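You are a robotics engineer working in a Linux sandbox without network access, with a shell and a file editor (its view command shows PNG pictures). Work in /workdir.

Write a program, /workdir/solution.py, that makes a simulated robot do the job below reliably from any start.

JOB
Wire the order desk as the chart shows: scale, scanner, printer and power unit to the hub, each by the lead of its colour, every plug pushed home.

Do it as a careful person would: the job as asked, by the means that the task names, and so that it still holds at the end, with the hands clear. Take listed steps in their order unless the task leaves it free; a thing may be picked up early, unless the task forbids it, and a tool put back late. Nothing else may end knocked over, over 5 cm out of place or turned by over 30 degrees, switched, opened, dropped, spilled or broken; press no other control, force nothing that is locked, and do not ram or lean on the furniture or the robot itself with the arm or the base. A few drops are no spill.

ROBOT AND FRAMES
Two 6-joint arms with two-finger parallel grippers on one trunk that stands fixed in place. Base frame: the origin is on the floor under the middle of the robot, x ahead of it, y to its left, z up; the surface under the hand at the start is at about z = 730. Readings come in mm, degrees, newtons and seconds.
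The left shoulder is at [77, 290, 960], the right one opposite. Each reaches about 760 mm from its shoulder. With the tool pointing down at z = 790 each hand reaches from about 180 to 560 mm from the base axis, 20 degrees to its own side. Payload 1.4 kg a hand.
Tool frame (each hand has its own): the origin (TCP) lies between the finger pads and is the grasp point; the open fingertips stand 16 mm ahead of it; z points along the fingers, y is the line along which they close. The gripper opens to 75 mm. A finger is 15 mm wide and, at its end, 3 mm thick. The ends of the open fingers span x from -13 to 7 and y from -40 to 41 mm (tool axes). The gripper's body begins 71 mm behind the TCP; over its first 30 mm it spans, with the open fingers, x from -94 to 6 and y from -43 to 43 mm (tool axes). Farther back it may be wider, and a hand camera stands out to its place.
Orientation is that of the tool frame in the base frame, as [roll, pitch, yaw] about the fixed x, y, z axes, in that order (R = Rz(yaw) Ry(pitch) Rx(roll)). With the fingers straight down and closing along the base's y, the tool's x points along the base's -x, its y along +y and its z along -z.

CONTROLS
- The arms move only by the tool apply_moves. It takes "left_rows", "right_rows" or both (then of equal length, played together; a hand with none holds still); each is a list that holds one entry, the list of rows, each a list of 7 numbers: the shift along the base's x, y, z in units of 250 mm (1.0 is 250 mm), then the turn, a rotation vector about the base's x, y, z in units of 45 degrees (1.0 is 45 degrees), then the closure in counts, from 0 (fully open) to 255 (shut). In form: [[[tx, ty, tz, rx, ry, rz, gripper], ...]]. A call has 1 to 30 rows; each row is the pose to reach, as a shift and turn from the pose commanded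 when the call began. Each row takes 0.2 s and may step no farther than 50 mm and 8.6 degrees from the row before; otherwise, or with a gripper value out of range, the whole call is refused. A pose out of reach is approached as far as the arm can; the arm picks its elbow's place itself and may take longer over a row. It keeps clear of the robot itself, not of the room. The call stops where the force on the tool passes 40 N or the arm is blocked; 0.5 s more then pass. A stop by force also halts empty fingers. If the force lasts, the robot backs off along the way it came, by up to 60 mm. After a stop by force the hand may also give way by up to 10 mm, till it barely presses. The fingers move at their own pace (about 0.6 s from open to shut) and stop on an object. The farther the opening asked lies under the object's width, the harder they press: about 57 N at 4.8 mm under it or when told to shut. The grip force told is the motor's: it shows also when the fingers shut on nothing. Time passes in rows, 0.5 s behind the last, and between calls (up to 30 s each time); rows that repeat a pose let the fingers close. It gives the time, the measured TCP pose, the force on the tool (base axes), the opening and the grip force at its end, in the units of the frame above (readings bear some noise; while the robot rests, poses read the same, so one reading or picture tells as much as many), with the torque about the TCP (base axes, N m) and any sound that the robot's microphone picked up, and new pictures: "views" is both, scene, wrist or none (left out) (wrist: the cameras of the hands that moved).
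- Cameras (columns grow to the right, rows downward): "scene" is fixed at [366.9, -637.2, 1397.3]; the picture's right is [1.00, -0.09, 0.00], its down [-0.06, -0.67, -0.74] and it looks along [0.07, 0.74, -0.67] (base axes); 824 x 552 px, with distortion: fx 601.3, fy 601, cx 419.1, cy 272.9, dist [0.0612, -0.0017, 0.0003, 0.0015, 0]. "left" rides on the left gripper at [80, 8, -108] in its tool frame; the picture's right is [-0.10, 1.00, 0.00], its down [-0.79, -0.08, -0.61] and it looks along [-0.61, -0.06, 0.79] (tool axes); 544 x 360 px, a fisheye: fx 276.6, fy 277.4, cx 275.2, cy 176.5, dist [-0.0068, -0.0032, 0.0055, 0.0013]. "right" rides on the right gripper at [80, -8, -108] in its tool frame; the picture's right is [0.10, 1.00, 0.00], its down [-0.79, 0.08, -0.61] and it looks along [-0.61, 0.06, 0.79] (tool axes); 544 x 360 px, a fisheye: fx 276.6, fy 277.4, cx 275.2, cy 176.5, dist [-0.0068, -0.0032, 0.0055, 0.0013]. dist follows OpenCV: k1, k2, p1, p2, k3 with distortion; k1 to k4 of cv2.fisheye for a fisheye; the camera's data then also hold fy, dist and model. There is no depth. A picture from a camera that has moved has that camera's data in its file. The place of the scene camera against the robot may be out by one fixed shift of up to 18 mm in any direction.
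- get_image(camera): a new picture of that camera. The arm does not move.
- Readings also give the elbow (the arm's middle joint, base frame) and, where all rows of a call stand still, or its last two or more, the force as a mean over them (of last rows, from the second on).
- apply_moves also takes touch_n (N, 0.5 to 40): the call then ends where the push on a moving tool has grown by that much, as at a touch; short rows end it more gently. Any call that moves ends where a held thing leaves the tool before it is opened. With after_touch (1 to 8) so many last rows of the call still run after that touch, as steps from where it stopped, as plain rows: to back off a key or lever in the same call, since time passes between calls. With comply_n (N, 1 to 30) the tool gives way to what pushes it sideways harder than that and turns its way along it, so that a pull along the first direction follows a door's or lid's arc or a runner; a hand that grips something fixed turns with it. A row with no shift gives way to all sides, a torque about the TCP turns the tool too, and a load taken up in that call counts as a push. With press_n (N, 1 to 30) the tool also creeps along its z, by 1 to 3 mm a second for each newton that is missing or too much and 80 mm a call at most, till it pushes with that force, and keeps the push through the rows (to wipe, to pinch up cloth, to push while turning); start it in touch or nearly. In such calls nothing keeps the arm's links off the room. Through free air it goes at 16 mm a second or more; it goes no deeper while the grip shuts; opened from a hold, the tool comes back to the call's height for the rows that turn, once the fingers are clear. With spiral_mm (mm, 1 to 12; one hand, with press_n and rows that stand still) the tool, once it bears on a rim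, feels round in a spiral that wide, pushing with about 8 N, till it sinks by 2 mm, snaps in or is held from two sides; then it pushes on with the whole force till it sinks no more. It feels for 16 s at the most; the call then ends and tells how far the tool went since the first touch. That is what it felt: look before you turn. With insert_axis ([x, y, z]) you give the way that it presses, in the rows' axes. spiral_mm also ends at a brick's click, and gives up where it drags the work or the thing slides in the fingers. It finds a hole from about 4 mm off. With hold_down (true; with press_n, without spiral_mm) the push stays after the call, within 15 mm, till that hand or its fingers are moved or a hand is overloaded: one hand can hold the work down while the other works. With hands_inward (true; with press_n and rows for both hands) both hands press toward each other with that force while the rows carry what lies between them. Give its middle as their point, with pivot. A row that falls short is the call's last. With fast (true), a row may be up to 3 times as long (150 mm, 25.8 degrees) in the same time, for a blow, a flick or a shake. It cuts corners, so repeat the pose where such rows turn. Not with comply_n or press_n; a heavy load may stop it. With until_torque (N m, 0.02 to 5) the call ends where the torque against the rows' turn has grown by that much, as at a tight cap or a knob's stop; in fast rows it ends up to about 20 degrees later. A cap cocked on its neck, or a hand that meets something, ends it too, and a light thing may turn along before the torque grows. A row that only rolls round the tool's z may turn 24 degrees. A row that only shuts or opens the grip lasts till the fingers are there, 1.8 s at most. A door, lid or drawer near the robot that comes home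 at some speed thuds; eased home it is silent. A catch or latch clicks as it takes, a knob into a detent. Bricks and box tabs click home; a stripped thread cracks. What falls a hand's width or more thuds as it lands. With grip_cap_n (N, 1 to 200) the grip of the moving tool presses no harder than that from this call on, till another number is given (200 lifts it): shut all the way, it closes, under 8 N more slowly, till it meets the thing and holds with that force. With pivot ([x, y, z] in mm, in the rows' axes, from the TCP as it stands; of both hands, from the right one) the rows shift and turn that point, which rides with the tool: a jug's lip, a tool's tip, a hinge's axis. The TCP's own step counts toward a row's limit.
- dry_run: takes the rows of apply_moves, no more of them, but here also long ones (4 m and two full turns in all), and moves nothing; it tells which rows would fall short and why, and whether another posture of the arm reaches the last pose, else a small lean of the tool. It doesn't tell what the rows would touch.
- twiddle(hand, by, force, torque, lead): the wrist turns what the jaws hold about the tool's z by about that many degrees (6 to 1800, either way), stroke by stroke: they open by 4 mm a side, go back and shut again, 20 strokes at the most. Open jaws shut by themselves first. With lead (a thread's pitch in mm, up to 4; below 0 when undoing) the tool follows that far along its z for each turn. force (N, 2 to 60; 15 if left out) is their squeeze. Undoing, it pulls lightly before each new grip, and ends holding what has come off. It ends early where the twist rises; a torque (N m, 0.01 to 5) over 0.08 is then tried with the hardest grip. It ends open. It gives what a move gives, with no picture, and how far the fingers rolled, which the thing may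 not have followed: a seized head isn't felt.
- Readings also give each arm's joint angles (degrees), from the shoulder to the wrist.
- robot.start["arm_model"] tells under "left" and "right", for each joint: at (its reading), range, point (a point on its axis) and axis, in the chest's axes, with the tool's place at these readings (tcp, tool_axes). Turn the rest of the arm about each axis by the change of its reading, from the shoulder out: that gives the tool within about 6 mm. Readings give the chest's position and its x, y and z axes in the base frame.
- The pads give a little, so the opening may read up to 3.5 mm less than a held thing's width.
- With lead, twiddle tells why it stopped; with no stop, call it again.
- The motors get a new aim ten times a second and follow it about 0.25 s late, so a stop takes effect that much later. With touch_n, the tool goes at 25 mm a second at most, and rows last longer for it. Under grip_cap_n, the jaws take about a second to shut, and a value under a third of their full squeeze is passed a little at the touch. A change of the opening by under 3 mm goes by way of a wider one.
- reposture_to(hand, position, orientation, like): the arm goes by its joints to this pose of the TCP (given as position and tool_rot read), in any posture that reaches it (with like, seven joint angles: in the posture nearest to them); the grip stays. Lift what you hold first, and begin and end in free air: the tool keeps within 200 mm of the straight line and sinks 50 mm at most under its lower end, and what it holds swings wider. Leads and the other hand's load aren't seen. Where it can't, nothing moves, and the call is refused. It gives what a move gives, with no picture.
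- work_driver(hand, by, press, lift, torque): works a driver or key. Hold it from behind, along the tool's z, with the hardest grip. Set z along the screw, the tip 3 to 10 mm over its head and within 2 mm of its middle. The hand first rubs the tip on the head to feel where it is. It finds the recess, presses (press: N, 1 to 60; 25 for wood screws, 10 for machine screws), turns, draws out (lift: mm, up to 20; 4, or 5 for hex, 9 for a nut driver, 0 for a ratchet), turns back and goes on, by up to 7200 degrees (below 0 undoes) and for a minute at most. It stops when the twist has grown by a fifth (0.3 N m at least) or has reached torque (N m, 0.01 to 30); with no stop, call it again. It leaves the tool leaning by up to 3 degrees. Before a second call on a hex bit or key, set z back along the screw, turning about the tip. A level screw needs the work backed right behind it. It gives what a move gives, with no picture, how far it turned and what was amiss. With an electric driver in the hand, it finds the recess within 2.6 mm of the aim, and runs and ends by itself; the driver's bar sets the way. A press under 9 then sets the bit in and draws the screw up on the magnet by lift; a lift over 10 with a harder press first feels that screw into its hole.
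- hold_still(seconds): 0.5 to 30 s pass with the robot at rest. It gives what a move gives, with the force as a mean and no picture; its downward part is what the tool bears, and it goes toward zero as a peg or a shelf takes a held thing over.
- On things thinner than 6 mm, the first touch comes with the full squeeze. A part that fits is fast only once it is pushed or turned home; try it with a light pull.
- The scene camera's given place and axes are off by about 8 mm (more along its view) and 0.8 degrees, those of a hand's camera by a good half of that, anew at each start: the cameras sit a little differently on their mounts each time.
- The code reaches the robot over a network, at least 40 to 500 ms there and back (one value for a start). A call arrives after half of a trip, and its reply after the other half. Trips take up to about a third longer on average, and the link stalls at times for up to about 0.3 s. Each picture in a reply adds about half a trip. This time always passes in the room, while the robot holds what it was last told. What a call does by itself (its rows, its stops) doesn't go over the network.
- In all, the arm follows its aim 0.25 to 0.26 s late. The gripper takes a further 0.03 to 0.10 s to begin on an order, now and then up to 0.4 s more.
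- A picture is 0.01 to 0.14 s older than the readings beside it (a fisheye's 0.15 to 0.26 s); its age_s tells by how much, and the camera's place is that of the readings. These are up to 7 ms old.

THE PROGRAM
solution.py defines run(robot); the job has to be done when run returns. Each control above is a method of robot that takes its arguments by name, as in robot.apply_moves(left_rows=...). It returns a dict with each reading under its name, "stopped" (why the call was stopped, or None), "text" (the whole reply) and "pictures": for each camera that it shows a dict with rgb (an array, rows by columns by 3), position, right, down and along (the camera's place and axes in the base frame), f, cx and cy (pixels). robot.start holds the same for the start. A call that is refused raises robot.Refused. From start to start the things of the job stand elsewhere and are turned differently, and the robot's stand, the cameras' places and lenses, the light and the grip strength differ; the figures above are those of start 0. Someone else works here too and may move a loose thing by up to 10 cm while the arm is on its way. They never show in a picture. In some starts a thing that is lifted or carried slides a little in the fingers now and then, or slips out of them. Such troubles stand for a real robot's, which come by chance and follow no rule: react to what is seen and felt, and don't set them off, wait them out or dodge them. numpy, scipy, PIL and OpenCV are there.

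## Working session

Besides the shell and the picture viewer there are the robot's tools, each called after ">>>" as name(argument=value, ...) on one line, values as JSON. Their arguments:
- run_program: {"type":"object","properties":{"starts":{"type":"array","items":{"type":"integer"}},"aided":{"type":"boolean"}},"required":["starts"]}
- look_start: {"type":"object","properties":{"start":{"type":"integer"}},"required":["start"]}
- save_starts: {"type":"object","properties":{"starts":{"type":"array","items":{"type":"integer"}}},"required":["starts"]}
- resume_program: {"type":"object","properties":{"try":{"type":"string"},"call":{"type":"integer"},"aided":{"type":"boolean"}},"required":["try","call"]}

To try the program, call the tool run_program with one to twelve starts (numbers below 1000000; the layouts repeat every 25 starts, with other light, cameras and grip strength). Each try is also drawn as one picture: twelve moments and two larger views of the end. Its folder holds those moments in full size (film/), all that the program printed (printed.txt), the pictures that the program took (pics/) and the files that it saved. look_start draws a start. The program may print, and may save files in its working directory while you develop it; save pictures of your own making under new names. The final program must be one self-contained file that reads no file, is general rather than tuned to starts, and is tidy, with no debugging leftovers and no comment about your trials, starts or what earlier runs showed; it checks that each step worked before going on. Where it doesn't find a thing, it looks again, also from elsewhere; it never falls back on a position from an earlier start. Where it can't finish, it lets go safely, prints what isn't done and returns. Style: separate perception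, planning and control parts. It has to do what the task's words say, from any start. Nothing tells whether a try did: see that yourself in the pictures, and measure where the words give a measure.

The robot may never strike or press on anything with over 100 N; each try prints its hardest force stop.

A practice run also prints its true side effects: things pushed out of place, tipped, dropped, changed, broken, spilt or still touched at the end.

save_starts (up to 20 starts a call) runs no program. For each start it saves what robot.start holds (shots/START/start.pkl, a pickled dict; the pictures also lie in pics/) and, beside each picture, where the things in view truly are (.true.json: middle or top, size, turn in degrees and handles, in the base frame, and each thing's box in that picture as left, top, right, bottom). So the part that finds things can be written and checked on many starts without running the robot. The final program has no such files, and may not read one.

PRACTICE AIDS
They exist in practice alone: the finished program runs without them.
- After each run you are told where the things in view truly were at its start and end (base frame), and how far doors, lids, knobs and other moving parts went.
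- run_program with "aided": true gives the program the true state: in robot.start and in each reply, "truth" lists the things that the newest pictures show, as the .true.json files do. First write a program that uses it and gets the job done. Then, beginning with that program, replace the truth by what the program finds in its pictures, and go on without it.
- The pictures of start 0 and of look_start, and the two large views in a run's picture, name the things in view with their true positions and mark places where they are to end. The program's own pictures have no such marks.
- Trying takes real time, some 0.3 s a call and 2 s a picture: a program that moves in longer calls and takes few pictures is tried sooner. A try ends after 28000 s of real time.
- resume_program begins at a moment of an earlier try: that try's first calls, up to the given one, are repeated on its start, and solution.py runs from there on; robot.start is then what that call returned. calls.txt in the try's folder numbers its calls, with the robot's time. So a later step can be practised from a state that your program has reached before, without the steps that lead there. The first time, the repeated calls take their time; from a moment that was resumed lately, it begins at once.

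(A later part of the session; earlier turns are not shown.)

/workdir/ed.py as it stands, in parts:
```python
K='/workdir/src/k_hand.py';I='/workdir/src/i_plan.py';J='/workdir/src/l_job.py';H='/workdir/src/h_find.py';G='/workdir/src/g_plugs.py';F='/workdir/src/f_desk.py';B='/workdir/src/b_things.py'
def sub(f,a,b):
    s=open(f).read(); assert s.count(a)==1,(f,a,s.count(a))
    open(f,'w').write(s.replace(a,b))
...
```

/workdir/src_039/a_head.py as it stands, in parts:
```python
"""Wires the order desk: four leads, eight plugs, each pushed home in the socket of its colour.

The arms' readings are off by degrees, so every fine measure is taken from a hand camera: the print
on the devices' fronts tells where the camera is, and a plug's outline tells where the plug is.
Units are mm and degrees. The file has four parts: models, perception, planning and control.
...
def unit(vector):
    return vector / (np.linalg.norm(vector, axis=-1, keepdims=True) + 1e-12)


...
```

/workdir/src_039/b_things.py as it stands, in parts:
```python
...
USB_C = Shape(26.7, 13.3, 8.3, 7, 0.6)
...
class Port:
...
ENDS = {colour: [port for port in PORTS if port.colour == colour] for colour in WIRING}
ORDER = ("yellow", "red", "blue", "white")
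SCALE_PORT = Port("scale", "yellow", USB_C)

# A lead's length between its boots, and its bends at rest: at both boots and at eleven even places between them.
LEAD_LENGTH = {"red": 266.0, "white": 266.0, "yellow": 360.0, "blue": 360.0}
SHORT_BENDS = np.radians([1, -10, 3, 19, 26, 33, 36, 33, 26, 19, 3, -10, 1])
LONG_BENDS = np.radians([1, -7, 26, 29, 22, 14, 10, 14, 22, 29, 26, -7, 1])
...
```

```bash
cd /workdir && sed -n 1,330p src/l_job.py
```

```text
# ======================================================================================
# Control: a plug at its socket
# ======================================================================================

class Insertion:
    """Works the plug in a hand along a socket's axis. The arm is soft, so forces are set by leading its joints."""

    FLEX = 0.26
    TRY_FORCE, HOME_FORCE = 5.0, 14.0

    def __init__(self, hand, socket):
        self.hand, self.socket = hand, socket
        self.force = 0.0
        self.face = -0.2
        self.search = Search()
        self.sounds_before = hand.sounds.copy()

    def heard(self, sound):
        return self.hand.sounds[sound] > self.sounds_before[sound]

    @property
    def tip(self):
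        """The plug's tip in the socket's frame, allowing for how the arm bends under its push."""
        load = self.hand.load
        return (self.socket.inv @ self.hand.tool @ load.pose).out([load.shape.tip - self.FLEX * self.force, 0, 0])

    def tool_for(self, depth, across=(0.0, 0.0)):
        load = self.hand.load
        return self.socket @ Pose(None, [depth - load.shape.tip, *across]) @ load.pose.inv

    def _run(self, poses, forces):
        """Each force is in the socket's axes, or a number for one along the way in."""
        forces = np.array([(force, 0, 0) if np.isscalar(force) else force for force in forces], float)
        point = self.hand.load.pose.out([self.hand.load.shape.tip, 0, 0])
        stopped = self.hand.follow(poses, forces @ self.socket.R.T, point)
        self.force = 0.0 if stopped else forces[-1, 0]
        if not self.heard("snap"):
            if not self.hand.holds:
                raise Setback("the plug has left the fingers")
            if stopped and "blocked" not in stopped:
                raise Setback(stopped)

    def push(self, *forces):
        tip = self.tip
        self._run([self.tool_for(tip[0] + 1, tip[1:] * (abs(self.force) < 1))] * len(forces), forces)

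    def relax(self):
        if self.force:
            self.push(*(self.force * share for share in (0.6, 0.3, 0.1, 0.0)))

    def touch(self, across):
        """Backs off the face, if it is on it, and comes in lightly."""
        depths = self.face + np.array([-4.8, -5.8, -5.8, -4.3, -2.8, -1.3, 0.2, 1.7])
        easing = [0.5 * self.force, 0.0] if self.force else []
        self._run([self.hand.target] * len(easing) + [self.tool_for(depth, across) for depth in depths],
                  easing + [0.0] * len(depths))
        if self.tip[0] < -6:
            raise Setback("something is in the hand's way")

    def find_way(self, touches, sinking):
        """Touches till the tip goes in by `sinking` mm, and then drives it home. Tells whether it has snapped in."""
        correction = -0.6 * self.tip[1:]
        for _ in range(touches):
            wanted = self.search.best()
            self.touch(wanted + correction)
            touched = self.tip
            correction = np.clip(correction + 0.5 * (wanted - touched[1:]), -6, 6)
            note("  touch", wanted, touched, "promise %.2f" % self.search.promise(touched[1:]))
            if self.search.promise(touched[1:]) < 0.15 and touched[0] < self.face - 0.5:
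                continue
            self.push(2.0, 3.5, self.TRY_FORCE, self.TRY_FORCE)
            tried = self.tip
            note("   try", tried)
            if tried[0] > min(self.face, touched[0] + 0.8) + sinking or self.heard("snap"):
                if self.drive_home():
                    note("ENTERED", self.hand.side, self.hand.load.shape.name, touched)
                    return True
                self.face = min(max(self.face, tried[0] - 0.5), 2.5)
                self.hand.move(self.tool_for(-10, touched[1:]), pace=3, free=False)
            self.search.rule_out(touched[1:])
        self.relax()
        return False

    def drive_home(self, rocks=3):
        """Pushes, rocking a little, for as long as the plug goes deeper. Tells whether it has snapped in."""
        self.push(7.0, 9.0, 10.5, 12.0, 13.0, self.HOME_FORCE)
        note("   home", self.tip, self.heard("snap"))
        for force in self.HOME_FORCE + 1.5 * np.arange(rocks):
            depth = self.tip[0]
            if self.heard("snap") or depth < self.face + 0.7:
                break
            self.push(8.0, 12.0, (force, 1.5, 0), (force, 0, 1.5), (force, -1.5, 0), (force, 0, -1.5), force + 1.5, force + 1.5)
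            note("   rock", self.tip, self.heard("snap"))
            if self.tip[0] < min(depth + 0.5, self.hand.load.shape.tip - 4):
                break
        if self.heard("snap"):
            self.push(*np.linspace(max(self.force, 6.0), self.HOME_FORCE, 4))
            note("   again", self.tip)
        self.relax()
        note("   relaxed", self.tip)
        return self.heard("snap")

    def pull_out(self):
        """Pulls harder and harder till the plug comes, and tells whether it has.

        The pull is partly upward, so that the soft wrist does not swing down onto the desk as it springs back.
        """
        for force in (6.0, 10.0, 13.0, 16.0, 19.0):
            self.push(*np.outer(np.linspace(-self.force, force, 4), [-1, 0, 0.45]))
            note("   pull", force, self.tip, self.heard("pop"))
            if self.heard("pop") or self.tip[0] < -8:
                self.force = 0.0
                self.hand.move(self.tool_for(-25, (0, 5)), pace=15, free=False)
                return True
        self.relax()
        return False


# ======================================================================================
# Control: handling plugs
# ======================================================================================

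class Worker:
    """Carries out the planner's steps with two hands."""

    RETREAT = np.array([-22.0, 0.0, 34.0])

    def __init__(self, robot, desk):
        self.desk = desk
        self.sounds = Counter()
        self.hands = {side: Hand(robot, side, self.sounds) for side in ("left", "right")}
        self.planner = Planner(desk, {side: hand.linkage for side, hand in self.hands.items()})
        self.slips = Counter()

    def park(self, hand, y):
        goal = facing([310, hand.sign * y, DESK_Z + 140], 0, 15)
        return hand.move(*self.planner.route(hand.target, goal, hand.gap))

    def travel(self, hand, goal, pace=40.0):
        """Goes to a pose over the desk, after the other hand has made way."""
        other = self.hands["right" if hand.side == "left" else "left"]
        aside = np.clip(other.sign * goal.p[1] + 350, 120, 500)
        stopped = other.sign * other.target.p[1] < aside - 50 and self.park(other, aside)
        carried = 40.0 if hand.load is not None else 0.0
        for _ in range(2):
            if stopped and stopped != FALLS_SHORT:
                break
            stopped = hand.move(*self.planner.route(hand.target, goal, hand.gap, carried), pace=pace, rest=1)
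            if not stopped:
                return
        raise Setback(stopped)

    def look_from(self, station):
        hand = self.hands[station.side]
        point = self.desk.pose("bank").out([-station.back, station.left, 140])
        hand.counts = counts_for(75)
        with suppress(Setback):
            self.travel(hand, facing([max(point[0], 260 + 1.7 * station.tilt), *point[1:]], station.yaw, station.tilt))
        return hand.look(self.desk)

    def close_on(self, hand, plug, grip):
        """Shuts the fingers, which square the plug between them, and finds its place there."""
        hand.grip(0)
        hand.load = replace(plug, pose=hand.tool.inv @ plug.pose)
        if not hand.holds:
            raise Setback("the fingers do not hold the plug")
        view = hand.look(self.desk)
        tool = view.camera @ hand.mount.inv
        placed = tool.inv @ plug.pose
        squared = Pose(grip.R.T @ turn([0, turn_vector(grip.R @ placed.R)[1], 0]), placed.p * [1, 0, 1])
        pose, _ = fit_plug(view, plug.colour, plug.shape, tool @ squared, (0.5, 1, 1, 1.2, 0.8, 0.7), (5, 3, 2), held=True)
        hand.load.pose = hand.taken = tool.inv @ pose
        note_taken(hand, grip, squared, _)

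    def fetch(self, hand, step):
        """Takes a plug from the desk and lifts it."""
        plug, gap = step.plug, step.plug.shape.width + FINGER_ROOM
        hand.counts = counts_for(gap)
        self.travel(hand, self.planner.over(step.grasp(plug), gap))
        for _ in range(3):
            plug = seen_again(hand.look(self.desk), self.desk, plug)
            note("  sight", plug and (round(float(plug.score), 2), plug.middle - step.plug.middle, ang(plug.pose)))
            if plug is None:
                raise Setback("the plug is not where it was seen")
            grasp = step.grasp(plug)
            if not self.planner.can_take(hand.side, grasp, plug.shape, margin=0.0):
                raise Setback("the plug is out of reach")
            over = self.planner.over(grasp, gap)
            off = hand.tool.step_to(over)
            if np.linalg.norm(off[:3]) < 9 and np.linalg.norm(off[3:]) < 16:
                break
            hand.move(over, pace=15, rest=1)
        up = (over.p - grasp.p) / (over.p - grasp.p)[2]
        stopped = hand.move(grasp.shifted(16 * up), pace=12) or hand.move(grasp.shifted(7 * up), pace=5)
        if not stopped:
            closer = refound(hand.look(self.desk), plug, 1.5)
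            note("  closer", closer and (round(closer.score, 2), level(plug).into(level(closer).p)))
            plug = closer or plug
            grasp = step.grasp(plug)
            hand.move(grasp.shifted([0, 0, -0.6]), pace=2, free=False)
            if 1.4 < hand.tool.p[2] - grasp.p[2] < 6:
                hand.shift(np.clip(grasp.p - hand.tool.p, -2.5, 2.5), pace=1.5, free=False)
        note("  down", level(plug, step.skew).into(hand.tool.p) - step.grip.p, "pitch %.1f" % pitch_of(plug.pose.R[:, 0]))
        if hand.tool.p[2] > grasp.p[2] + 6:
            hand.move(over, pace=12)
            raise Setback("the fingers do not get down to the plug")
        self.close_on(hand, replace(plug, pose=level(plug, step.skew)), step.grip)
        hand.shift(22 * up, pace=8)

    def take_hold(self, hand, step):
        """Grips a plug that is in its socket."""
        hand.counts = counts_for(step.port.shape.width + FINGER_ROOM)
        self.travel(hand, (step.plug.pose @ step.grip).shifted(self.RETREAT))
        view = hand.look(self.desk)
        plug = find_seated(view, self.desk, step.port)
        if plug is None:
            if filled(view, self.desk, step.port) is False:
                self.desk.seated.discard(step.port)
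            raise Setback("the plug is not seen in its socket")
        grasp = plug.pose @ step.grip
        hand.move(grasp.shifted(0.4 * self.RETREAT), pace=8)
        hand.move(grasp, pace=4, rest=1)
        if np.linalg.norm(hand.tool.p - grasp.p) > 6:
            hand.shift(self.RETREAT, pace=12)
            raise Setback("the fingers do not get to the plug")
        self.close_on(hand, plug, step.grip)

    def check_load(self, hand, port):
        """Looks whether the plug still sits in the fingers as it was taken, and renews its place there."""
        if not hand.holds:
            raise Setback("the plug has left the fingers")
        view = hand.look(self.desk)
        tool, load = view.camera @ hand.mount.inv, hand.load
        taken = tool @ hand.taken
        pose, share = fit_plug(view, load.colour, load.shape, taken, (0.5, 3, 0.7, 0.3, 0.4, 0.6), (3, 2), held=True)
        slid, slid_share = fit_plug(view, load.colour, load.shape, taken, (0.5, 1, 0.7, 4, 0.5, 4), (10, 6, 3, 2), held=True)
        rear = np.array([-load.shape.length, 0, 0])
        moved = np.linalg.norm(taken.into(pose.out(rear)) - rear)
        note_load(hand, taken, pose, share, slid, slid_share, moved)
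        if slid_share > share + 0.15 or share < 0.45 or moved > 1.3:
            self.slips[port] += 1
            if slid_share > share:
                pose, load.pose = slid, tool.inv @ slid
            if self.slips[port] <= 2 or max(share, slid_share) < 0.35:
                raise Setback("the plug has slid in the fingers")
        load.pose = tool.inv @ pose
        return view

    def let_go(self, hand):
        hand.grip(min(max(hand.gap, hand.load.shape.width) + FINGER_ROOM, 75))
        hand.load = hand.taken = None
        on_desk = hand.tool.p[2] < DESK_Z + 30
        hand.move(self.planner.over(hand.target, hand.gap) if on_desk else hand.target.shifted(self.RETREAT), pace=12, rest=1)

    def lay_down(self, hand, spot):
        tool = spot @ hand.load.pose.inv
        self.travel(hand, tool.shifted([0, 0, 20]), pace=25)
        hand.look(self.desk)
        hand.move(tool.shifted([0, 0, 7]), pace=6)
        hand.move(tool.shifted([0, 0, 1]), pace=2, free=False)
        self.let_go(hand)

    def face_socket(self, hand, port):
        """Brings the plug before its socket, and makes sure of the socket's place."""
        body = FRONTS[port.device].body
        for _ in range(3):
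            goal = self.planner.before(port, hand.load.pose.inv)
            self.travel(hand, goal, pace=25)
            self.desk.loosen(body, 1.5, 0.7)
            view = self.check_load(hand, port)
            if view.located and body != "bank" and view.good.get(port.device, 0) < 4:
                self.desk.forget(body)
            if not view.located or not self.desk.knows(port):
                break
            if np.linalg.norm(self.planner.before(port, hand.load.pose.inv).p - goal.p) < 30:
                return
        raise Setback("the socket is not seen")

    def plug_in(self, hand, step):
        port = step.port
        off = (step.grip @ hand.load.pose).p
        if (abs(off[0]) > 4.5 or off[2] < -2.5) and self.slips[port] < 2:
            self.slips[port] += 1
            raise Setback("the plug sits badly in the fingers")
        self.face_socket(hand, port)
        insertion = Insertion(hand, self.desk.socket(port))
        try:
            for sinking in (1.2, 0.8, 0.6):
                hand.move(insertion.tool_for(-10), pace=10, rest=1)
                self.check_load(hand, port)
                insertion.socket = self.desk.socket(port)
                note("  before", insertion.tip, "room %.1f" % self.planner.room(insertion.tool_for(port.shape.tip), hand.gap))
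                if insertion.find_way(5, sinking):
                    self.desk.seated.add(port)
                    self.let_go(hand)
                    return
                self.desk.loosen(FRONTS[port.device].body, 1.0, 0.5)
            raise Setback("the plug does not go in")
        except Setback:
            hand.move(insertion.tool_for(min(insertion.tip[0], 0) - 25), pace=5, free=False)
            raise

    def draw(self, hand, step):
        """Takes a piece of bare lead and draws it low over the desk to a spot."""
        grasp, goal, gap = step.grasp(step.plug), step.spot @ step.grip, PIECE.width + FINGER_ROOM
        hand.counts = counts_for(gap)
        self.travel(hand, self.planner.over(grasp, gap))
        hand.look(self.desk)
        hand.move(grasp.shifted([0, 0, 16]), pace=12)
        hand.move(grasp.shifted([0, 0, 7]), pace=5)
        for press in (2.0, 6.0):
            hand.move(grasp.shifted([0, 0, -press]), pace=2, rest=1, free=False)
            hand.grip(0)
            caught = hand.gap > LEAD_RADIUS / 3
            note("  draw", hand.gap, hand.tool.p - grasp.p)
            if caught:
                hand.move(grasp.shifted([0, 0, 6]), pace=4, free=False)
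                hand.move(goal.shifted([0, 0, 6]), pace=8, rest=1, free=False)
            hand.grip(gap)
            if caught:
                break
        hand.move(self.planner.over(hand.target, gap), pace=12, rest=1)
        if not caught:
            raise Setback("the fingers do not catch the lead")

    def carry_out(self, step):
        hand = self.hands[step.side]
        if step.kind == "plug":
```

```bash
cd /workdir && sed -n 330,600p src/l_job.py; cat src/k_hand.py
```

```text
        if step.kind == "plug":
            self.fetch(hand, step)
            self.plug_in(hand, step)
        elif step.kind == "move":
            self.fetch(hand, step)
            self.lay_down(hand, step.spot)
        elif step.kind == "draw":
            self.draw(hand, step)
        elif step.kind == "press":
            self.take_hold(hand, step)
            Insertion(hand, self.desk.socket(step.port)).drive_home(3 if FRONTS[step.port.device].body == "bank" else 1)
            self.let_go(hand)
        else:
            self.take_hold(hand, step)
            if not Insertion(hand, self.desk.socket(step.port)).pull_out():
                raise Setback("the plug does not come out")
            self.desk.seated.discard(step.port)
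            self.lay_down(hand, step.spot)

    def shove_scale(self, force):
        """Slides the scale a finger's width to the left, with the shut fingers on its front."""
        hand, left, way = self.hands["left"], 126.0, heading(23)[:, 0]

        def tool(depth):
            return self.desk.pose("scale") @ facing([0, left, 52] + depth * way, 0, 62) @ Pose(None, [0, 0, -16])

        hand.counts = counts_for(0)
        self.travel(hand, tool(-27))
        hand.look(self.desk)
        hand.move(tool(-9), pace=5, rest=1)
        poses = [tool(depth) for depth in (-4, -4, -4, -2, 0, 2, 4, 5.5, 7, 8)]
        forces = np.outer(force * np.r_[0.3, 0.6, 0.75, 0.87, 0.95, np.ones(5)], self.desk.pose("scale").R @ way)
        if not hand.follow(poses, forces, [0, 0, 16]):
            hand.follow(poses[-1:] * 4, np.outer([0.6, 0.3, 0.1, 0], forces[-1]), [0, 0, 16])
        hand.move(tool(-32), pace=8)
        self.desk.forget("scale")


# ======================================================================================
# Control: the job
# ======================================================================================

class Job:
    """Looks, plans one step, carries it out, and looks again."""

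    MOST_STEPS = 45
    MOST_LOOKS = 24
    MOST_SHOVES = 6
    MOST_SHOVED = 27.0
    MOST_PRESSES = 2
    HOME_GAP = 1.3

    def __init__(self, robot):
        self.desk = Desk()
        self.worker = Worker(robot, self.desk)
        self.planner = self.worker.planner
        self.sightings = {}
        self.leads = {}
        self.history = []
        self.contrary = Counter()
        self.suspects = []
        self.shoved_from = []

    @property
    def open_ports(self):
        return [port for port in PORTS if port not in self.desk.seated]

    @property
    def plugs(self):
        return loose_plugs(self.sightings.values(), self.open_ports)

    @property
    def gaps(self):
        """How far the seated plugs that were seen well stand out of their sockets."""
        seen = {port: [sighting.gaps[port] for sighting in self.sightings.values() if port in sighting.gaps] for port in self.desk.seated}
        return {port: np.mean(gaps) for port, gaps in seen.items() if gaps}

    @property
    def all_latched(self):
        """Whether the snaps and pops that were heard account for every plug in a socket."""
        return self.worker.sounds["snap"] - self.worker.sounds["pop"] >= len(self.desk.seated)

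    def find_bank(self):
        for y, tilt, z in ((150, 0, 880), (120, 22, 870), (220, 30, 850), (120, 35, 830)):
            for hand in self.worker.hands.values():
                hand.move(facing([290 + tilt, hand.sign * y, z], 0, tilt), rest=1)
                hand.look(self.desk)
            if "bank" in self.desk.names:
                return True
        return False

    def inspect(self, sighting):
        """Brings what is known of the sockets into line with the pictures, once two of them agree."""
        for port, seen in sighting.sockets.items():
            self.contrary[port] = 0 if seen == (port in self.desk.seated) else self.contrary[port] + 1
            note_contrary(self, port, seen)
            if self.contrary[port] >= 2:
                self.contrary[port] = 0
                self.desk.seated ^= {port}
                self.suspects.insert(0, port)
                self.sightings.clear()

    def to_check(self):
        """The seated plugs that are to be looked at, from left to right: all if one may be out, and at the end."""
        ports = [port for port in filter(self.desk.knows, self.desk.seated)
                 if self.contrary[port] or not self.all_latched or not self.open_ports]
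        return sorted(ports, key=lambda port: -self.desk.socket(port).p[1])

    def stations_due(self):
        """The stations near the work that is left, those behind plugs to be checked, and those that may show what is missing."""
        work = [self.desk.pose("bank").into(self.desk.socket(port).p)[1] for port in filter(self.desk.knows, self.open_ports)]
        unchecked = [port for port in self.to_check() if port not in self.gaps or self.contrary[port]]
        plugs = self.plugs
        missing = unchecked + [port for port in PORTS if not self.desk.knows(port) or self.contrary[port]
                               or port in self.open_ports and port not in plugs]
        return ([station for station in STATIONS if any(abs(left - station.left) < 130 for left in work)]
                + [self.planner.station_behind(port) for port in unchecked]
                + [station for station in STATIONS + OTHER_STATIONS if any(map(station.may_show, missing))])

    def survey(self):
        """Looks round till all plugs are accounted for and it is plain how the leads lie, or no station is left."""
        for looks in range(self.MOST_LOOKS + 1):
            due = [station for station in self.stations_due() if station not in self.sightings]
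            if not due or looks == self.MOST_LOOKS:
                sightings = list(self.sightings.values())
                self.leads = find_leads(sightings, self.desk, self.plugs)
                due = [station for station in map(self.planner.station_over, unclear_spots(sightings, self.leads))
                       if station not in self.sightings]
            if not due or looks == self.MOST_LOOKS:
                return
            note("  station", due[0].side[0], *map(int, (due[0].left, due[0].back, due[0].tilt, due[0].yaw)))
            self.sightings[due[0]] = Sighting(self.worker.look_from(due[0]), self.desk)
            self.inspect(self.sightings[due[0]])

    def disturb(self, *points):
        """Forgets what was seen near the places where something has been moved."""
        sides = self.desk.pose("bank").into(np.array(points))[:, 1]
        self.sightings = {station: sighting for station, sighting in self.sightings.items()
                          if not sides.min() - 260 < station.left < sides.max() + 260}

    def times(self, kind, port):
        return sum((step.kind, step.port) == (kind, port) for step in self.history)

    def repairs(self):
        """What is to be done about seated plugs, as (kind, port): about those that stand out or could not be measured,
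        the worst first; then, if one was heard to come loose, about the suspects. What pressing does not mend is redone."""
        gaps, ports = self.gaps, self.to_check()
        proud = sorted((port for port in ports if gaps.get(port, 0) > self.HOME_GAP), key=gaps.get, reverse=True)
        unseen = [port for port in ports if port not in gaps and not self.open_ports and not self.times("press", port)]
        suspects = [port for port in self.suspects if port in ports and not self.all_latched]
        return ([("press", port) for port in proud + unseen + suspects if self.times("press", port) < self.MOST_PRESSES]
                + [("unplug", port) for port in proud if gaps[port] > 2 * self.HOME_GAP and self.times("unplug", port) < 2])

    def next_step(self):
        outlook = Outlook(self.planner, self.history)
        for kind, port in self.repairs():
            self.suspects = [suspect for suspect in self.suspects if suspect != port]
            step = min(self.planner.socket_steps(kind, port, 0.0), key=lambda step: step.cost)
            step.spot = outlook.spot_for(self.leads, step) if kind == "unplug" else None
            if kind == "press" or step.spot is not None:
                return step
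        return outlook.next_step(tuple(self.leads.values()))

    def carries(self, hand, step):
        return hand.holds and hand.tool.p[2] > DESK_Z + 30 and step.port not in self.desk.seated

    def release(self, hand, step):
        """Lays down what a hand has lifted in a step, and lets go."""
        if self.carries(hand, step):
            with suppress(Setback):
                self.worker.lay_down(hand, step.spot or level(step.plug))
        if hand.load is not None:
            self.worker.let_go(hand)

    def recover(self, hand, step):
        """After a setback: frees the hand, with a good spot for the plug if it carries one."""
        if self.carries(hand, step) and step.spot is None and self.desk.knows(step.port):
            step = replace(step, spot=Outlook(self.planner, []).spot_for(self.leads, replace(step, grip=hand.load.pose.inv)))
        self.release(hand, step)

    def attempt(self, step):
        hand, pops = self.worker.hands[step.side], self.worker.sounds["pop"]
        note_step(self, step)
        try:
            self.worker.carry_out(step)
        except Setback as setback:
            print(f"Setback with {step.port}: {setback}.")
            note("SETBACK", setback)
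            self.recover(hand, step)
        finally:
            self.history.append(step)
            self.disturb(step.plug.middle, hand.tool.p)
            if step.kind == "plug" and not self.open_ports:
                self.sightings.clear()
            if self.worker.sounds["pop"] > pops + (step.kind == "unplug"):
                self.sightings.clear()
                self.suspects = sorted(filter(self.desk.knows, self.desk.seated), key=lambda port: (
                    np.linalg.norm(self.desk.socket(port).p - step.plug.middle) - 100 * (port == MATE[step.port])))

    def make_room(self):
        """Shoves the scale a little if the hand does not fit between it and the scanner. Tells whether it has."""
        if SCALE_PORT not in self.open_ports or not self.desk.knows(SCALE_PORT):
            return False
        middle = self.desk.pose("scale").out(np.mean(BOXES["scale"][0], axis=0))
        room = min(1.5 + 2 * self.times("plug", SCALE_PORT), 7)
        if (len(self.shoved_from) >= self.MOST_SHOVES or not self.planner.is_cramped(SCALE_PORT, room)
                or any(np.linalg.norm(middle - old) > self.MOST_SHOVED for old in self.shoved_from)):
            return False
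        note("STEP shove")
        self.shoved_from.append(middle)
        self.disturb(self.desk.socket(SCALE_PORT).p)
        self.worker.shove_scale(min(11.5 + 0.8 * len(self.shoved_from), 14.5))
        return True

    def advance(self):
        """One round of looking and acting. Tells whether there was something to do."""
        checkpoint(self)
        self.survey()
        note_plugs(self)
        if self.make_room():
            return True
        step = self.next_step()
        if step is not None:
            self.attempt(step)
        return step is not None

    def clear_hands(self):
        for hand in self.worker.hands.values():
            if hand.load is not None:
                self.release(hand, self.history[-1])
            self.worker.park(hand, max(hand.sign * hand.target.p[1], 200))

    def run(self):
        if not self.find_bank():
            print("The hub is not found.")
            return
        idle = 0
        for _ in range(self.MOST_STEPS):
            try:
                idle = 0 if self.advance() else idle + 1
            except (Setback, LookupError, ValueError, cv2.error) as setback:
                print(f"Setback: {setback}.")
                note_outside(setback)
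                self.sightings.clear()
                self.clear_hands()
            if idle and (idle > 2 or not self.open_ports):
                break
            if idle:
                self.sightings.clear()
        note_all_seats(self)
        self.clear_hands()

    def report(self):
        gaps = self.gaps
        faults = [f"Not done: {port}." for port in self.open_ports]
        faults += [f"Not sure that it is home: {port}." for port in self.to_check() if gaps.get(port, np.inf) > self.HOME_GAP]
        if not faults and not self.all_latched:
            faults.append("All eight plugs look home, but not each was heard to snap in.")
        print("\n".join(faults) or "All eight plugs are home.")


def run(robot):
    robot = Spy(robot)
    job = Job(robot)
    job = resumed(job, robot)
    try:
        job.run()
    except robot.Refused as refusal:
        print(f"The robot refused a move: {refusal}")
        job.clear_hands()
    job.report()


# ======================================================================================
# Control: one arm
# ======================================================================================

FALLS_SHORT = "the arm falls short"


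def counts_for(gap):
    return float(np.clip(255.0 * (1 - gap / 75.0), 0, 255))


class Setback(Exception):
    """A step did not work out; the job goes on with a fresh look."""


class Hand:
    """One arm with its gripper and camera. Its methods take and give true poses, not read ones."""

    def __init__(self, robot, side, sounds):
        self.robot, self.side, self.sounds = robot, side, sounds
        self.sign = 1 if side == "left" else -1
        self.linkage = Linkage(robot.start, side)
        picture = robot.start["pictures"][side]
        self.lens = Lens(picture)
        self._take_readings(robot.start)
        self.aim = self.goal = self.read
        self.free_moves = 0
        self.counts = 0.0
        self.error = np.zeros(6)
        self.fixed_at = None
        self.nominal_mount = self.mount = self.read.inv @ read_camera(picture)
        self.mount_steps = []
        self.load = self.taken = None

    def _call(self, control, **arguments):
        reply = getattr(self.robot, control)(**arguments)
        for line in reply.get("text", "").splitlines():
            if line.startswith("heard:"):
                self.sounds.update(snap=line.count("snap"), pop=line.count("pop"))
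        return reply

    def _take_readings(self, reply):
        self.read = read_tool(reply, self.side)
        self.angles = self.linkage.solve(self.read, np.array(reply[self.side + "_joint angles"])[Linkage.JOINTS])
        self.gap = reply[self.side + "_finger_gap"]

    @property
    def tool(self):
        return self.read.nudged(self.error)

    @property
    def target(self):
        """Where the tool was last told to be."""
        return self.goal.nudged(self.error)

    @property
    def holds(self):
        return self.load is not None and -3.0 < self.gap - self.load.shape.width < 1.5

    def as_read(self, pose):
        return pose.nudged(-self.error)

    def _rows(self, aims):
        rows = [[*map(float, step[3:] / 250), *map(float, step[:3] / 45), self.counts] for step in map(self.aim.step_to, aims)]
        return {self.side + "_rows": [rows]}

    def _play(self, aims):
        """Sends aims as rows, with rows between those that lie far apart. Returns why the arm stopped."""
        aims = [pose for start, end in zip([self.aim] + aims, aims) for pose in between(start, end, 48, 8.3)]
        for first in range(0, len(aims), 30):
            part = aims[first:first + 30]
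            reply = self._call("apply_moves", **self._rows(part))
            self._take_readings(reply)
            self.aim = part[-1]
            stopped = reply["stopped"] or (FALLS_SHORT if "out of reach" in reply["text"] else None)
            if stopped:
                self.aim, self.goal, self.free_moves = self.read, self.read, 0
            if stopped or "leant on" in reply["text"]:
                return stopped or "the arm touches something"
        return None

    def follow(self, poses, forces=None, point=None):
        """Goes through poses, one a row, leading each joint by its dead band and by what the forces need."""
        angles, aims = self.angles, []
        lead = np.zeros(6)
        for index, pose in enumerate(poses):
            self.goal = self.as_read(pose)
            before, angles = angles, self.linkage.solve(self.goal, angles)
            lead = np.clip(lead + (angles - before) * 6, -1, 1)
            aim = angles + lead * Linkage.DEAD_BAND
            if forces is not None:
                aim = aim + self.linkage.wind_up(angles, forces[index], self.linkage.pose(angles).out(point))
            aims.append(self.goal @ self.linkage.pose(angles).inv @ self.linkage.pose(aim))
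        return self._play(aims)

    def move(self, *waypoints, pace=40.0, rest=0, free=True):
        """Goes along straight lines; `pace` is in mm a row. A free move also teaches where the aim truly is."""
        poses = [self.target]
        for waypoint in waypoints:
            if waypoint is waypoints[-1] or np.abs(poses[-1].step_to(waypoint)).max() > 1:
                poses += between(poses[-1], waypoint, pace, 7.0)
        stopped = self.follow(poses[1:] + poses[-1:] * rest)
        miss = self.goal.step_to(self.read)
        far = np.linalg.norm(miss[3:]) > 10
        if free and not stopped and (not far or self.goal.p[2] > DESK_Z + 35):
            self.free_moves = 1 if far else self.free_moves + 1
            self.aim = self.aim.nudged(miss * max(0.8 / self.free_moves, 0.2))
        return stopped

    def shift(self, by, **options):
        return self.move(self.target.shifted(by), **options)

    def grip(self, gap):
        self.counts = counts_for(gap)
        self._play([self.aim])

    def picture(self):
        view = View(self.lens, self._call("get_image", camera=self.side)["pictures"][self.side], self.tool, self.gap)
        if self.gap > 45:
            mount = fit_mount(view, self.nominal_mount) if len(self.mount_steps) < 7 else None
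            if mount is not None:
                self.mount_steps.append(self.nominal_mount.step_to(mount))
                self.mount = self.nominal_mount.nudged(np.median(self.mount_steps, axis=0))
        view.camera = self.tool @ self.mount
        hidden = hidden_by_hand(self.lens, self.mount, self.gap).astype(np.uint8)
        if self.load is not None:
            draw_plug(hidden, view, self.load.shape, self.tool @ self.load.pose)
        view.hidden = view.covered = hidden > 0
        return view

    def look(self, desk):
        """A picture, placed by the fronts in it; that also renews the arm's error."""
        view = self.picture()
        near = self.fixed_at is not None and np.abs(self.fixed_at.step_to(self.read) / [1, 1, 1, 8, 8, 8]).max() < 12
        doubt = (0.7, 2.0) if near else (2.5, 3.0)
        desk.locate(view, doubt)
        desk.discover(view, doubt)
        if view.located:
            self.error = self.read.step_to(view.camera @ self.mount.inv)
            self.fixed_at = self.read
        note_look(self, view, desk)
        return view
```

```bash
cd /workdir && grep -h "STEP" runs/0[23]*/log.txt | grep -i unplug | head -30; echo; grep -l "unplug" runs/*/log.txt | head -30; cat dg.sh; cat build.py
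```

```text
STEP #253 t=335 real=688 unplug w/pow right tilt 42 cost 8.1 [ 422. -192.  770.] yaw -0 SPOT [ 380. -152.  736.]
STEP #314 t=425 real=843 unplug w/pow right tilt 42 cost 10.3 [ 422. -192.  770.] yaw -0 SPOT [ 360. -152.  736.]
STEP #148 t=194 real=385 unplug w/pow right tilt 42 cost 7.0 [469. -90. 770.] yaw -0 SPOT [428. -70. 736.]
STEP #199 t=263 real=519 unplug w/pow right tilt 42 cost 9.7 [469. -90. 770.] yaw -0 SPOT [428. -70. 736.]
STEP #284 t=465 real=896 unplug b/hub right tilt 42 cost 7.3 [522. -77. 770.] yaw -0 SPOT [ 498. -157.  736.]
STEP #221 t=348 real=679 unplug r/hub left tilt 46  cost 8.6 [522. -29. 770.] yaw -1 SPOT [418. -88. 735.] cc None
STEP #244 t=382 real=741 unplug w/hub right tilt 42  cost 10.4 [ 519. -167.  770.] yaw -1 SPOT [ 477. -207.  736.] cc None
STEP #475 t=627 real=1352 unplug y/hub left tilt 42  cost 7.0 [471.  75. 770.] yaw 0 SPOT [368.  75. 735.] cc None
STEP #498 t=658 real=1438 unplug b/hub left tilt 42  cost 7.2 [471.  29. 770.] yaw 0 SPOT [428.   9. 736.] cc None
STEP #662 t=904 real=1884 unplug b/hub right tilt 42  cost 10.4 [471.  29. 770.] yaw -0 SPOT [428.   9. 736.] cc None
STEP #736 t=1004 real=2066 unplug b/hub left tilt 42  cost 13.4 [471.  29. 770.] yaw 0 SPOT [428.   9. 736.] cc None
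STEP #246 t=388 real=805 unplug w/pow right tilt 42  cost 7.7 [ 471. -192.  770.] yaw 0 SPOT [ 450. -152.  736.]  
STEP #176 t=280 real=642 unplug r/hub left tilt 46  cost 8.1 [468. 123. 770.] yaw 0 SPOT [385. 143. 735.]  
STEP #260 t=546 real=962 unplug b/hub right tilt 42  cost 7.7 [472. -76. 770.] yaw -1 SPOT [ 408. -155.  736.]  
STEP #279 t=584 real=1037 unplug w/pow right tilt 42  cost 8.2 [ 470. -194.  770.] yaw -1 SPOT [ 388. -233.  736.]  
STEP #342 t=705 real=1280 unplug w/hub right tilt 42  cost 8.6 [ 471. -122.  770.] yaw -1 SPOT [410. -62. 736.]  
STEP #232 t=359 real=798 unplug r/hub left tilt 46  cost 7.4 [471. 118. 770.] yaw -0 SPOT [448. 118. 735.]  
STEP #130 t=280 real=708 unplug w/hub right tilt 42  cost 9.0 [471. -19. 770.] yaw 0 SPOT [369.  61. 736.]  
STEP #164 t=297 real=772 unplug r/sca left tilt 50  cost 7.4 [522. 239. 770.] yaw -0 SPOT [460. 199. 736.]  
STEP #184 t=344 real=861 unplug r/sca left tilt 50  cost 11.6 [522. 239. 770.] yaw -0 SPOT [480. 199. 736.]  

runs/017_start3/log.txt
runs/022_start26/log.txt
runs/022_start33/log.txt
runs/022_start34/log.txt
runs/024_start45/log.txt
runs/024_start48/log.txt
runs/026_start57/log.txt
runs/026_start73/log.txt
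runs/029_start89/log.txt
runs/029_start92/log.txt
runs/037_start173/log.txt
runs/039_start203/log.txt
#!/bin/bash
# digest: dg.sh NNN [start...]
r=$1; shift
for s in ${@:-'*'}; do for d in /workdir/runs/${r}_start$s; do echo "== $d"; grep -E "^(STEP|SETBACK|CONTRARY|END)|leant|pop'\]|force on" $d/log.txt | sed -E 's/ real=[0-9]+//; s/cost //; s/\[ *([-0-9]+)\. +([-0-9]+)\. +[0-9]+\.\]/(\1,\2)/g; s/^STEP //; s/ +/ /g; s/SETBACK/   =>/' | cut -c1-120; done; done
import glob,sys,re
src=''.join(open(f).read() for f in sorted(glob.glob('/workdir/src/*.py')))
if sys.argv[1]=='dev':
    shim=open('/workdir/shim.py').read()
    if len(sys.argv)>2:
        import pickle,os
        d=os.path.dirname(sys.argv[2]);c=pickle.load(open(sys.argv[2],'rb'))
        f=d+'/start.pkl' if os.path.exists(d+'/start.pkl') else 'shots/%s/start.pkl'%d.split('start')[-1]
        c['start']=pickle.load(open(f,'rb'))
        for p in c['start']['pictures'].values(): p.pop('rgb',None)
        shim=shim.replace('RESUME = None','RESUME = pickle.loads(%r)'%pickle.dumps(c))
    src+=shim
else:
    src=''.join(l for l in src.splitlines(True) if not re.match(r'\s*(note\w*\(|checkpoint\(|robot = Spy|job = resumed)',l))
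compile(src,'solution.py','exec')
open('/workdir/solution.py','w').write(src);print(len(src.splitlines()),'lines')
```

```bash
cd /workdir && for f in runs/022_start33 runs/022_start34 runs/022_start26 runs/024_start45 runs/024_start48 runs/026_start57 runs/026_start73 runs/029_start89 runs/029_start92; do grep -A40 "unplug b/" $f/log.txt | grep -E "unplug|pull|SETBACK|pop" | cut -c1-170 | sed "s#^#$f #" | head -30; done; ls runs/039_start203; cat runs/039_start203/printed.txt | tail -30
```

```text
runs/022_start34 STEP #284 t=465 real=896 unplug b/hub right tilt 42 cost 7.3 [522. -77. 770.] yaw -0 SPOT [ 498. -157.  736.]
runs/022_start34    pull 6.0 [10.78  3.48  0.62] False
runs/022_start34    pull 10.0 [ 9.64  2.82 -0.11] False
runs/022_start34    pull 14.0 [8.2  3.23 2.06] False
runs/022_start34     #294 t=482 r 7 [455.7, -79.9, 746.6] F [-2.2, -1.9, 0.5] gap 13.9 ['heard: pop', 'stopped in row 7 (right hand): the force on the tool passed its limit at 40 N (the r
runs/022_start34 SETBACK stopped in row 7 (right hand): the force on the tool passed its limit at 40 N (the readings are from after the stop); the commanded pose is now the measured one
runs/024_start48 STEP #498 t=658 real=1438 unplug b/hub left tilt 42  cost 7.2 [471.  29. 770.] yaw 0 SPOT [428.   9. 736.] cc None
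runs/024_start48    pull 6.0 [12.3  -3.64 -0.17] False
runs/024_start48    pull 10.0 [12.3  -3.92 -0.1 ] False
runs/024_start48    pull 13.0 [10.95 -3.98 -1.02] False
runs/024_start48     #509 t=675 l 4 [403.6, 25.7, 761.7] F [-0.1, 0.2, -0.2] gap 13.9 ['heard: pop']
runs/024_start48    pull 16.0 [-45.    -1.65 -26.97] True
runs/024_start48 SETBACK the plug is out of reach
runs/024_start48 STEP #662 t=904 real=1884 unplug b/hub right tilt 42  cost 10.4 [471.  29. 770.] yaw -0 SPOT [428.   9. 736.] cc None
runs/024_start48    pull 6.0 [11.86  4.36  0.46] False
runs/024_start48    pull 10.0 [11.7   5.68  0.46] False
runs/024_start48    pull 13.0 [ 8.4   6.35 -0.53] False
runs/024_start48     #672 t=917 r 4 [401.8, 48.8, 777.5] F [0.8, 0.9, 0.0] gap 13.9 ['heard: pop']
runs/024_start48    pull 16.0 [-41.09  13.38 -18.7 ] True
runs/024_start48 STEP #736 t=1004 real=2066 unplug b/hub left tilt 42  cost 13.4 [471.  29. 770.] yaw 0 SPOT [428.   9. 736.] cc None
runs/024_start48    pull 6.0 [12.04 -3.09  0.37] False
runs/024_start48    pull 10.0 [11.67 -3.86 -0.29] False
runs/024_start48    pull 13.0 [10.08 -3.61 -1.33] False
runs/024_start48     #747 t=1021 l 4 [406.4, 26.1, 762.8] F [-0.9, 1.4, -0.4] gap 13.6 ['heard: pop']
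runs/024_start48    pull 16.0 [-42.63  -0.83 -25.7 ] True
runs/029_start89 STEP #260 t=546 real=962 unplug b/hub right tilt 42  cost 7.7 [472. -76. 770.] yaw -1 SPOT [ 408. -155.  736.]  
runs/029_start89    pull 6.0 [12.48  3.03  0.69] False
runs/029_start89    pull 10.0 [12.66  3.51 -0.32] False
runs/029_start89    pull 13.0 [12.12  3.72 -0.4 ] False
runs/029_start89     #270 t=569 r 4 [445.5, -67.7, 780.4] F [3.2, 0.8, -0.3] gap 14.0 ['heard: pop']
runs/029_start89    pull 16.0 [-0.57  4.92 -2.59] True
runs/029_start89 STEP #279 t=584 real=1037 unplug w/pow right tilt 42  cost 8.2 [ 470. -194.  770.] yaw -1 SPOT [ 388. -233.  736.]  
runs/029_start89    pull 6.0 [11.77  3.17 -0.88] False
calls.txt
ck_114.pkl
ck_138.pkl
ck_156.pkl
ck_178.pkl
ck_201.pkl
ck_21.pkl
ck_230.pkl
ck_258.pkl
ck_275.pkl
ck_304.pkl
ck_327.pkl
ck_354.pkl
ck_380.pkl
ck_4.pkl
ck_403.pkl
ck_427.pkl
ck_449.pkl
ck_53.pkl
ck_70.pkl
ck_92.pkl
film
film.png
log.txt
looks.pkl
moments.pkl
pics
printed.txt
solution.py
start.pkl
1 setbacks; All eight plugs are home.
```

```bash
cd /workdir && cat > /tmp/e1.py <<'EOF'
from ed import *
sub('/workdir/src/b_things.py','''ORDER = ("yellow", "red", "blue", "white")
SCALE_PORT = Port("scale", "yellow", USB_C)
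''','''SCALE_PORT = Port("scale", "yellow", USB_C)

# The connections in the order in which the job lists them: scale, scanner, printer, power unit.
ORDER = ("yellow", "red", "blue", "white")
''')
sub('/workdir/src/a_head.py','''each pushed home in the socket of its colour.

''','''each pushed home in the socket of its colour.

The connections are completed in the listed order, and leads that lie in the way are first laid aside.
''')
EOF
cat ed.py; PYTHONPATH=/workdir python /tmp/e1.py && python build.py final && python /tmp/unused.py; grep -n "note\|open(\|pickle\|Spy\|checkpoint" solution.py; head -12 solution.py; awk '{ if (length($0)>140) print FILENAME": "FNR": "length($0) }' solution.py; python -m pyflakes solution.py 2>&1 | head
```

```text
K='/workdir/src/k_hand.py';I='/workdir/src/i_plan.py';J='/workdir/src/l_job.py';H='/workdir/src/h_find.py';G='/workdir/src/g_plugs.py';F='/workdir/src/f_desk.py';B='/workdir/src/b_things.py'
def sub(f,a,b):
    s=open(f).read(); assert s.count(a)==1,(f,a,s.count(a))
    open(f,'w').write(s.replace(a,b))
def cut(f,a,b,new):
    s=open(f).read(); assert s.count(a)==1,(f,a,s.count(a)); i=s.index(a); j=s.index(b,i) if b else len(s)
    open(f,'w').write(s[:i]+new+s[j:])
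2619 lines
longest [138, 137, 137, 136, 133, 132, 132, 132, 132, 131, 131, 131] 13
"""Wires the order desk: four leads, eight plugs, each pushed home in the socket of its colour.

The connections are completed in the listed order, and leads that lie in the way are first laid aside.
The arms' readings are off by degrees, so every fine measure is taken from a hand camera: the print
on the devices' fronts tells where the camera is, and a plug's outline tells where the plug is.
Units are mm and degrees. The file has four parts: models, perception, planning and control.
"""
import base64
import itertools
import zlib
from collections import Counter
from contextlib import suppress
python3.13: No module named pyflakes
```

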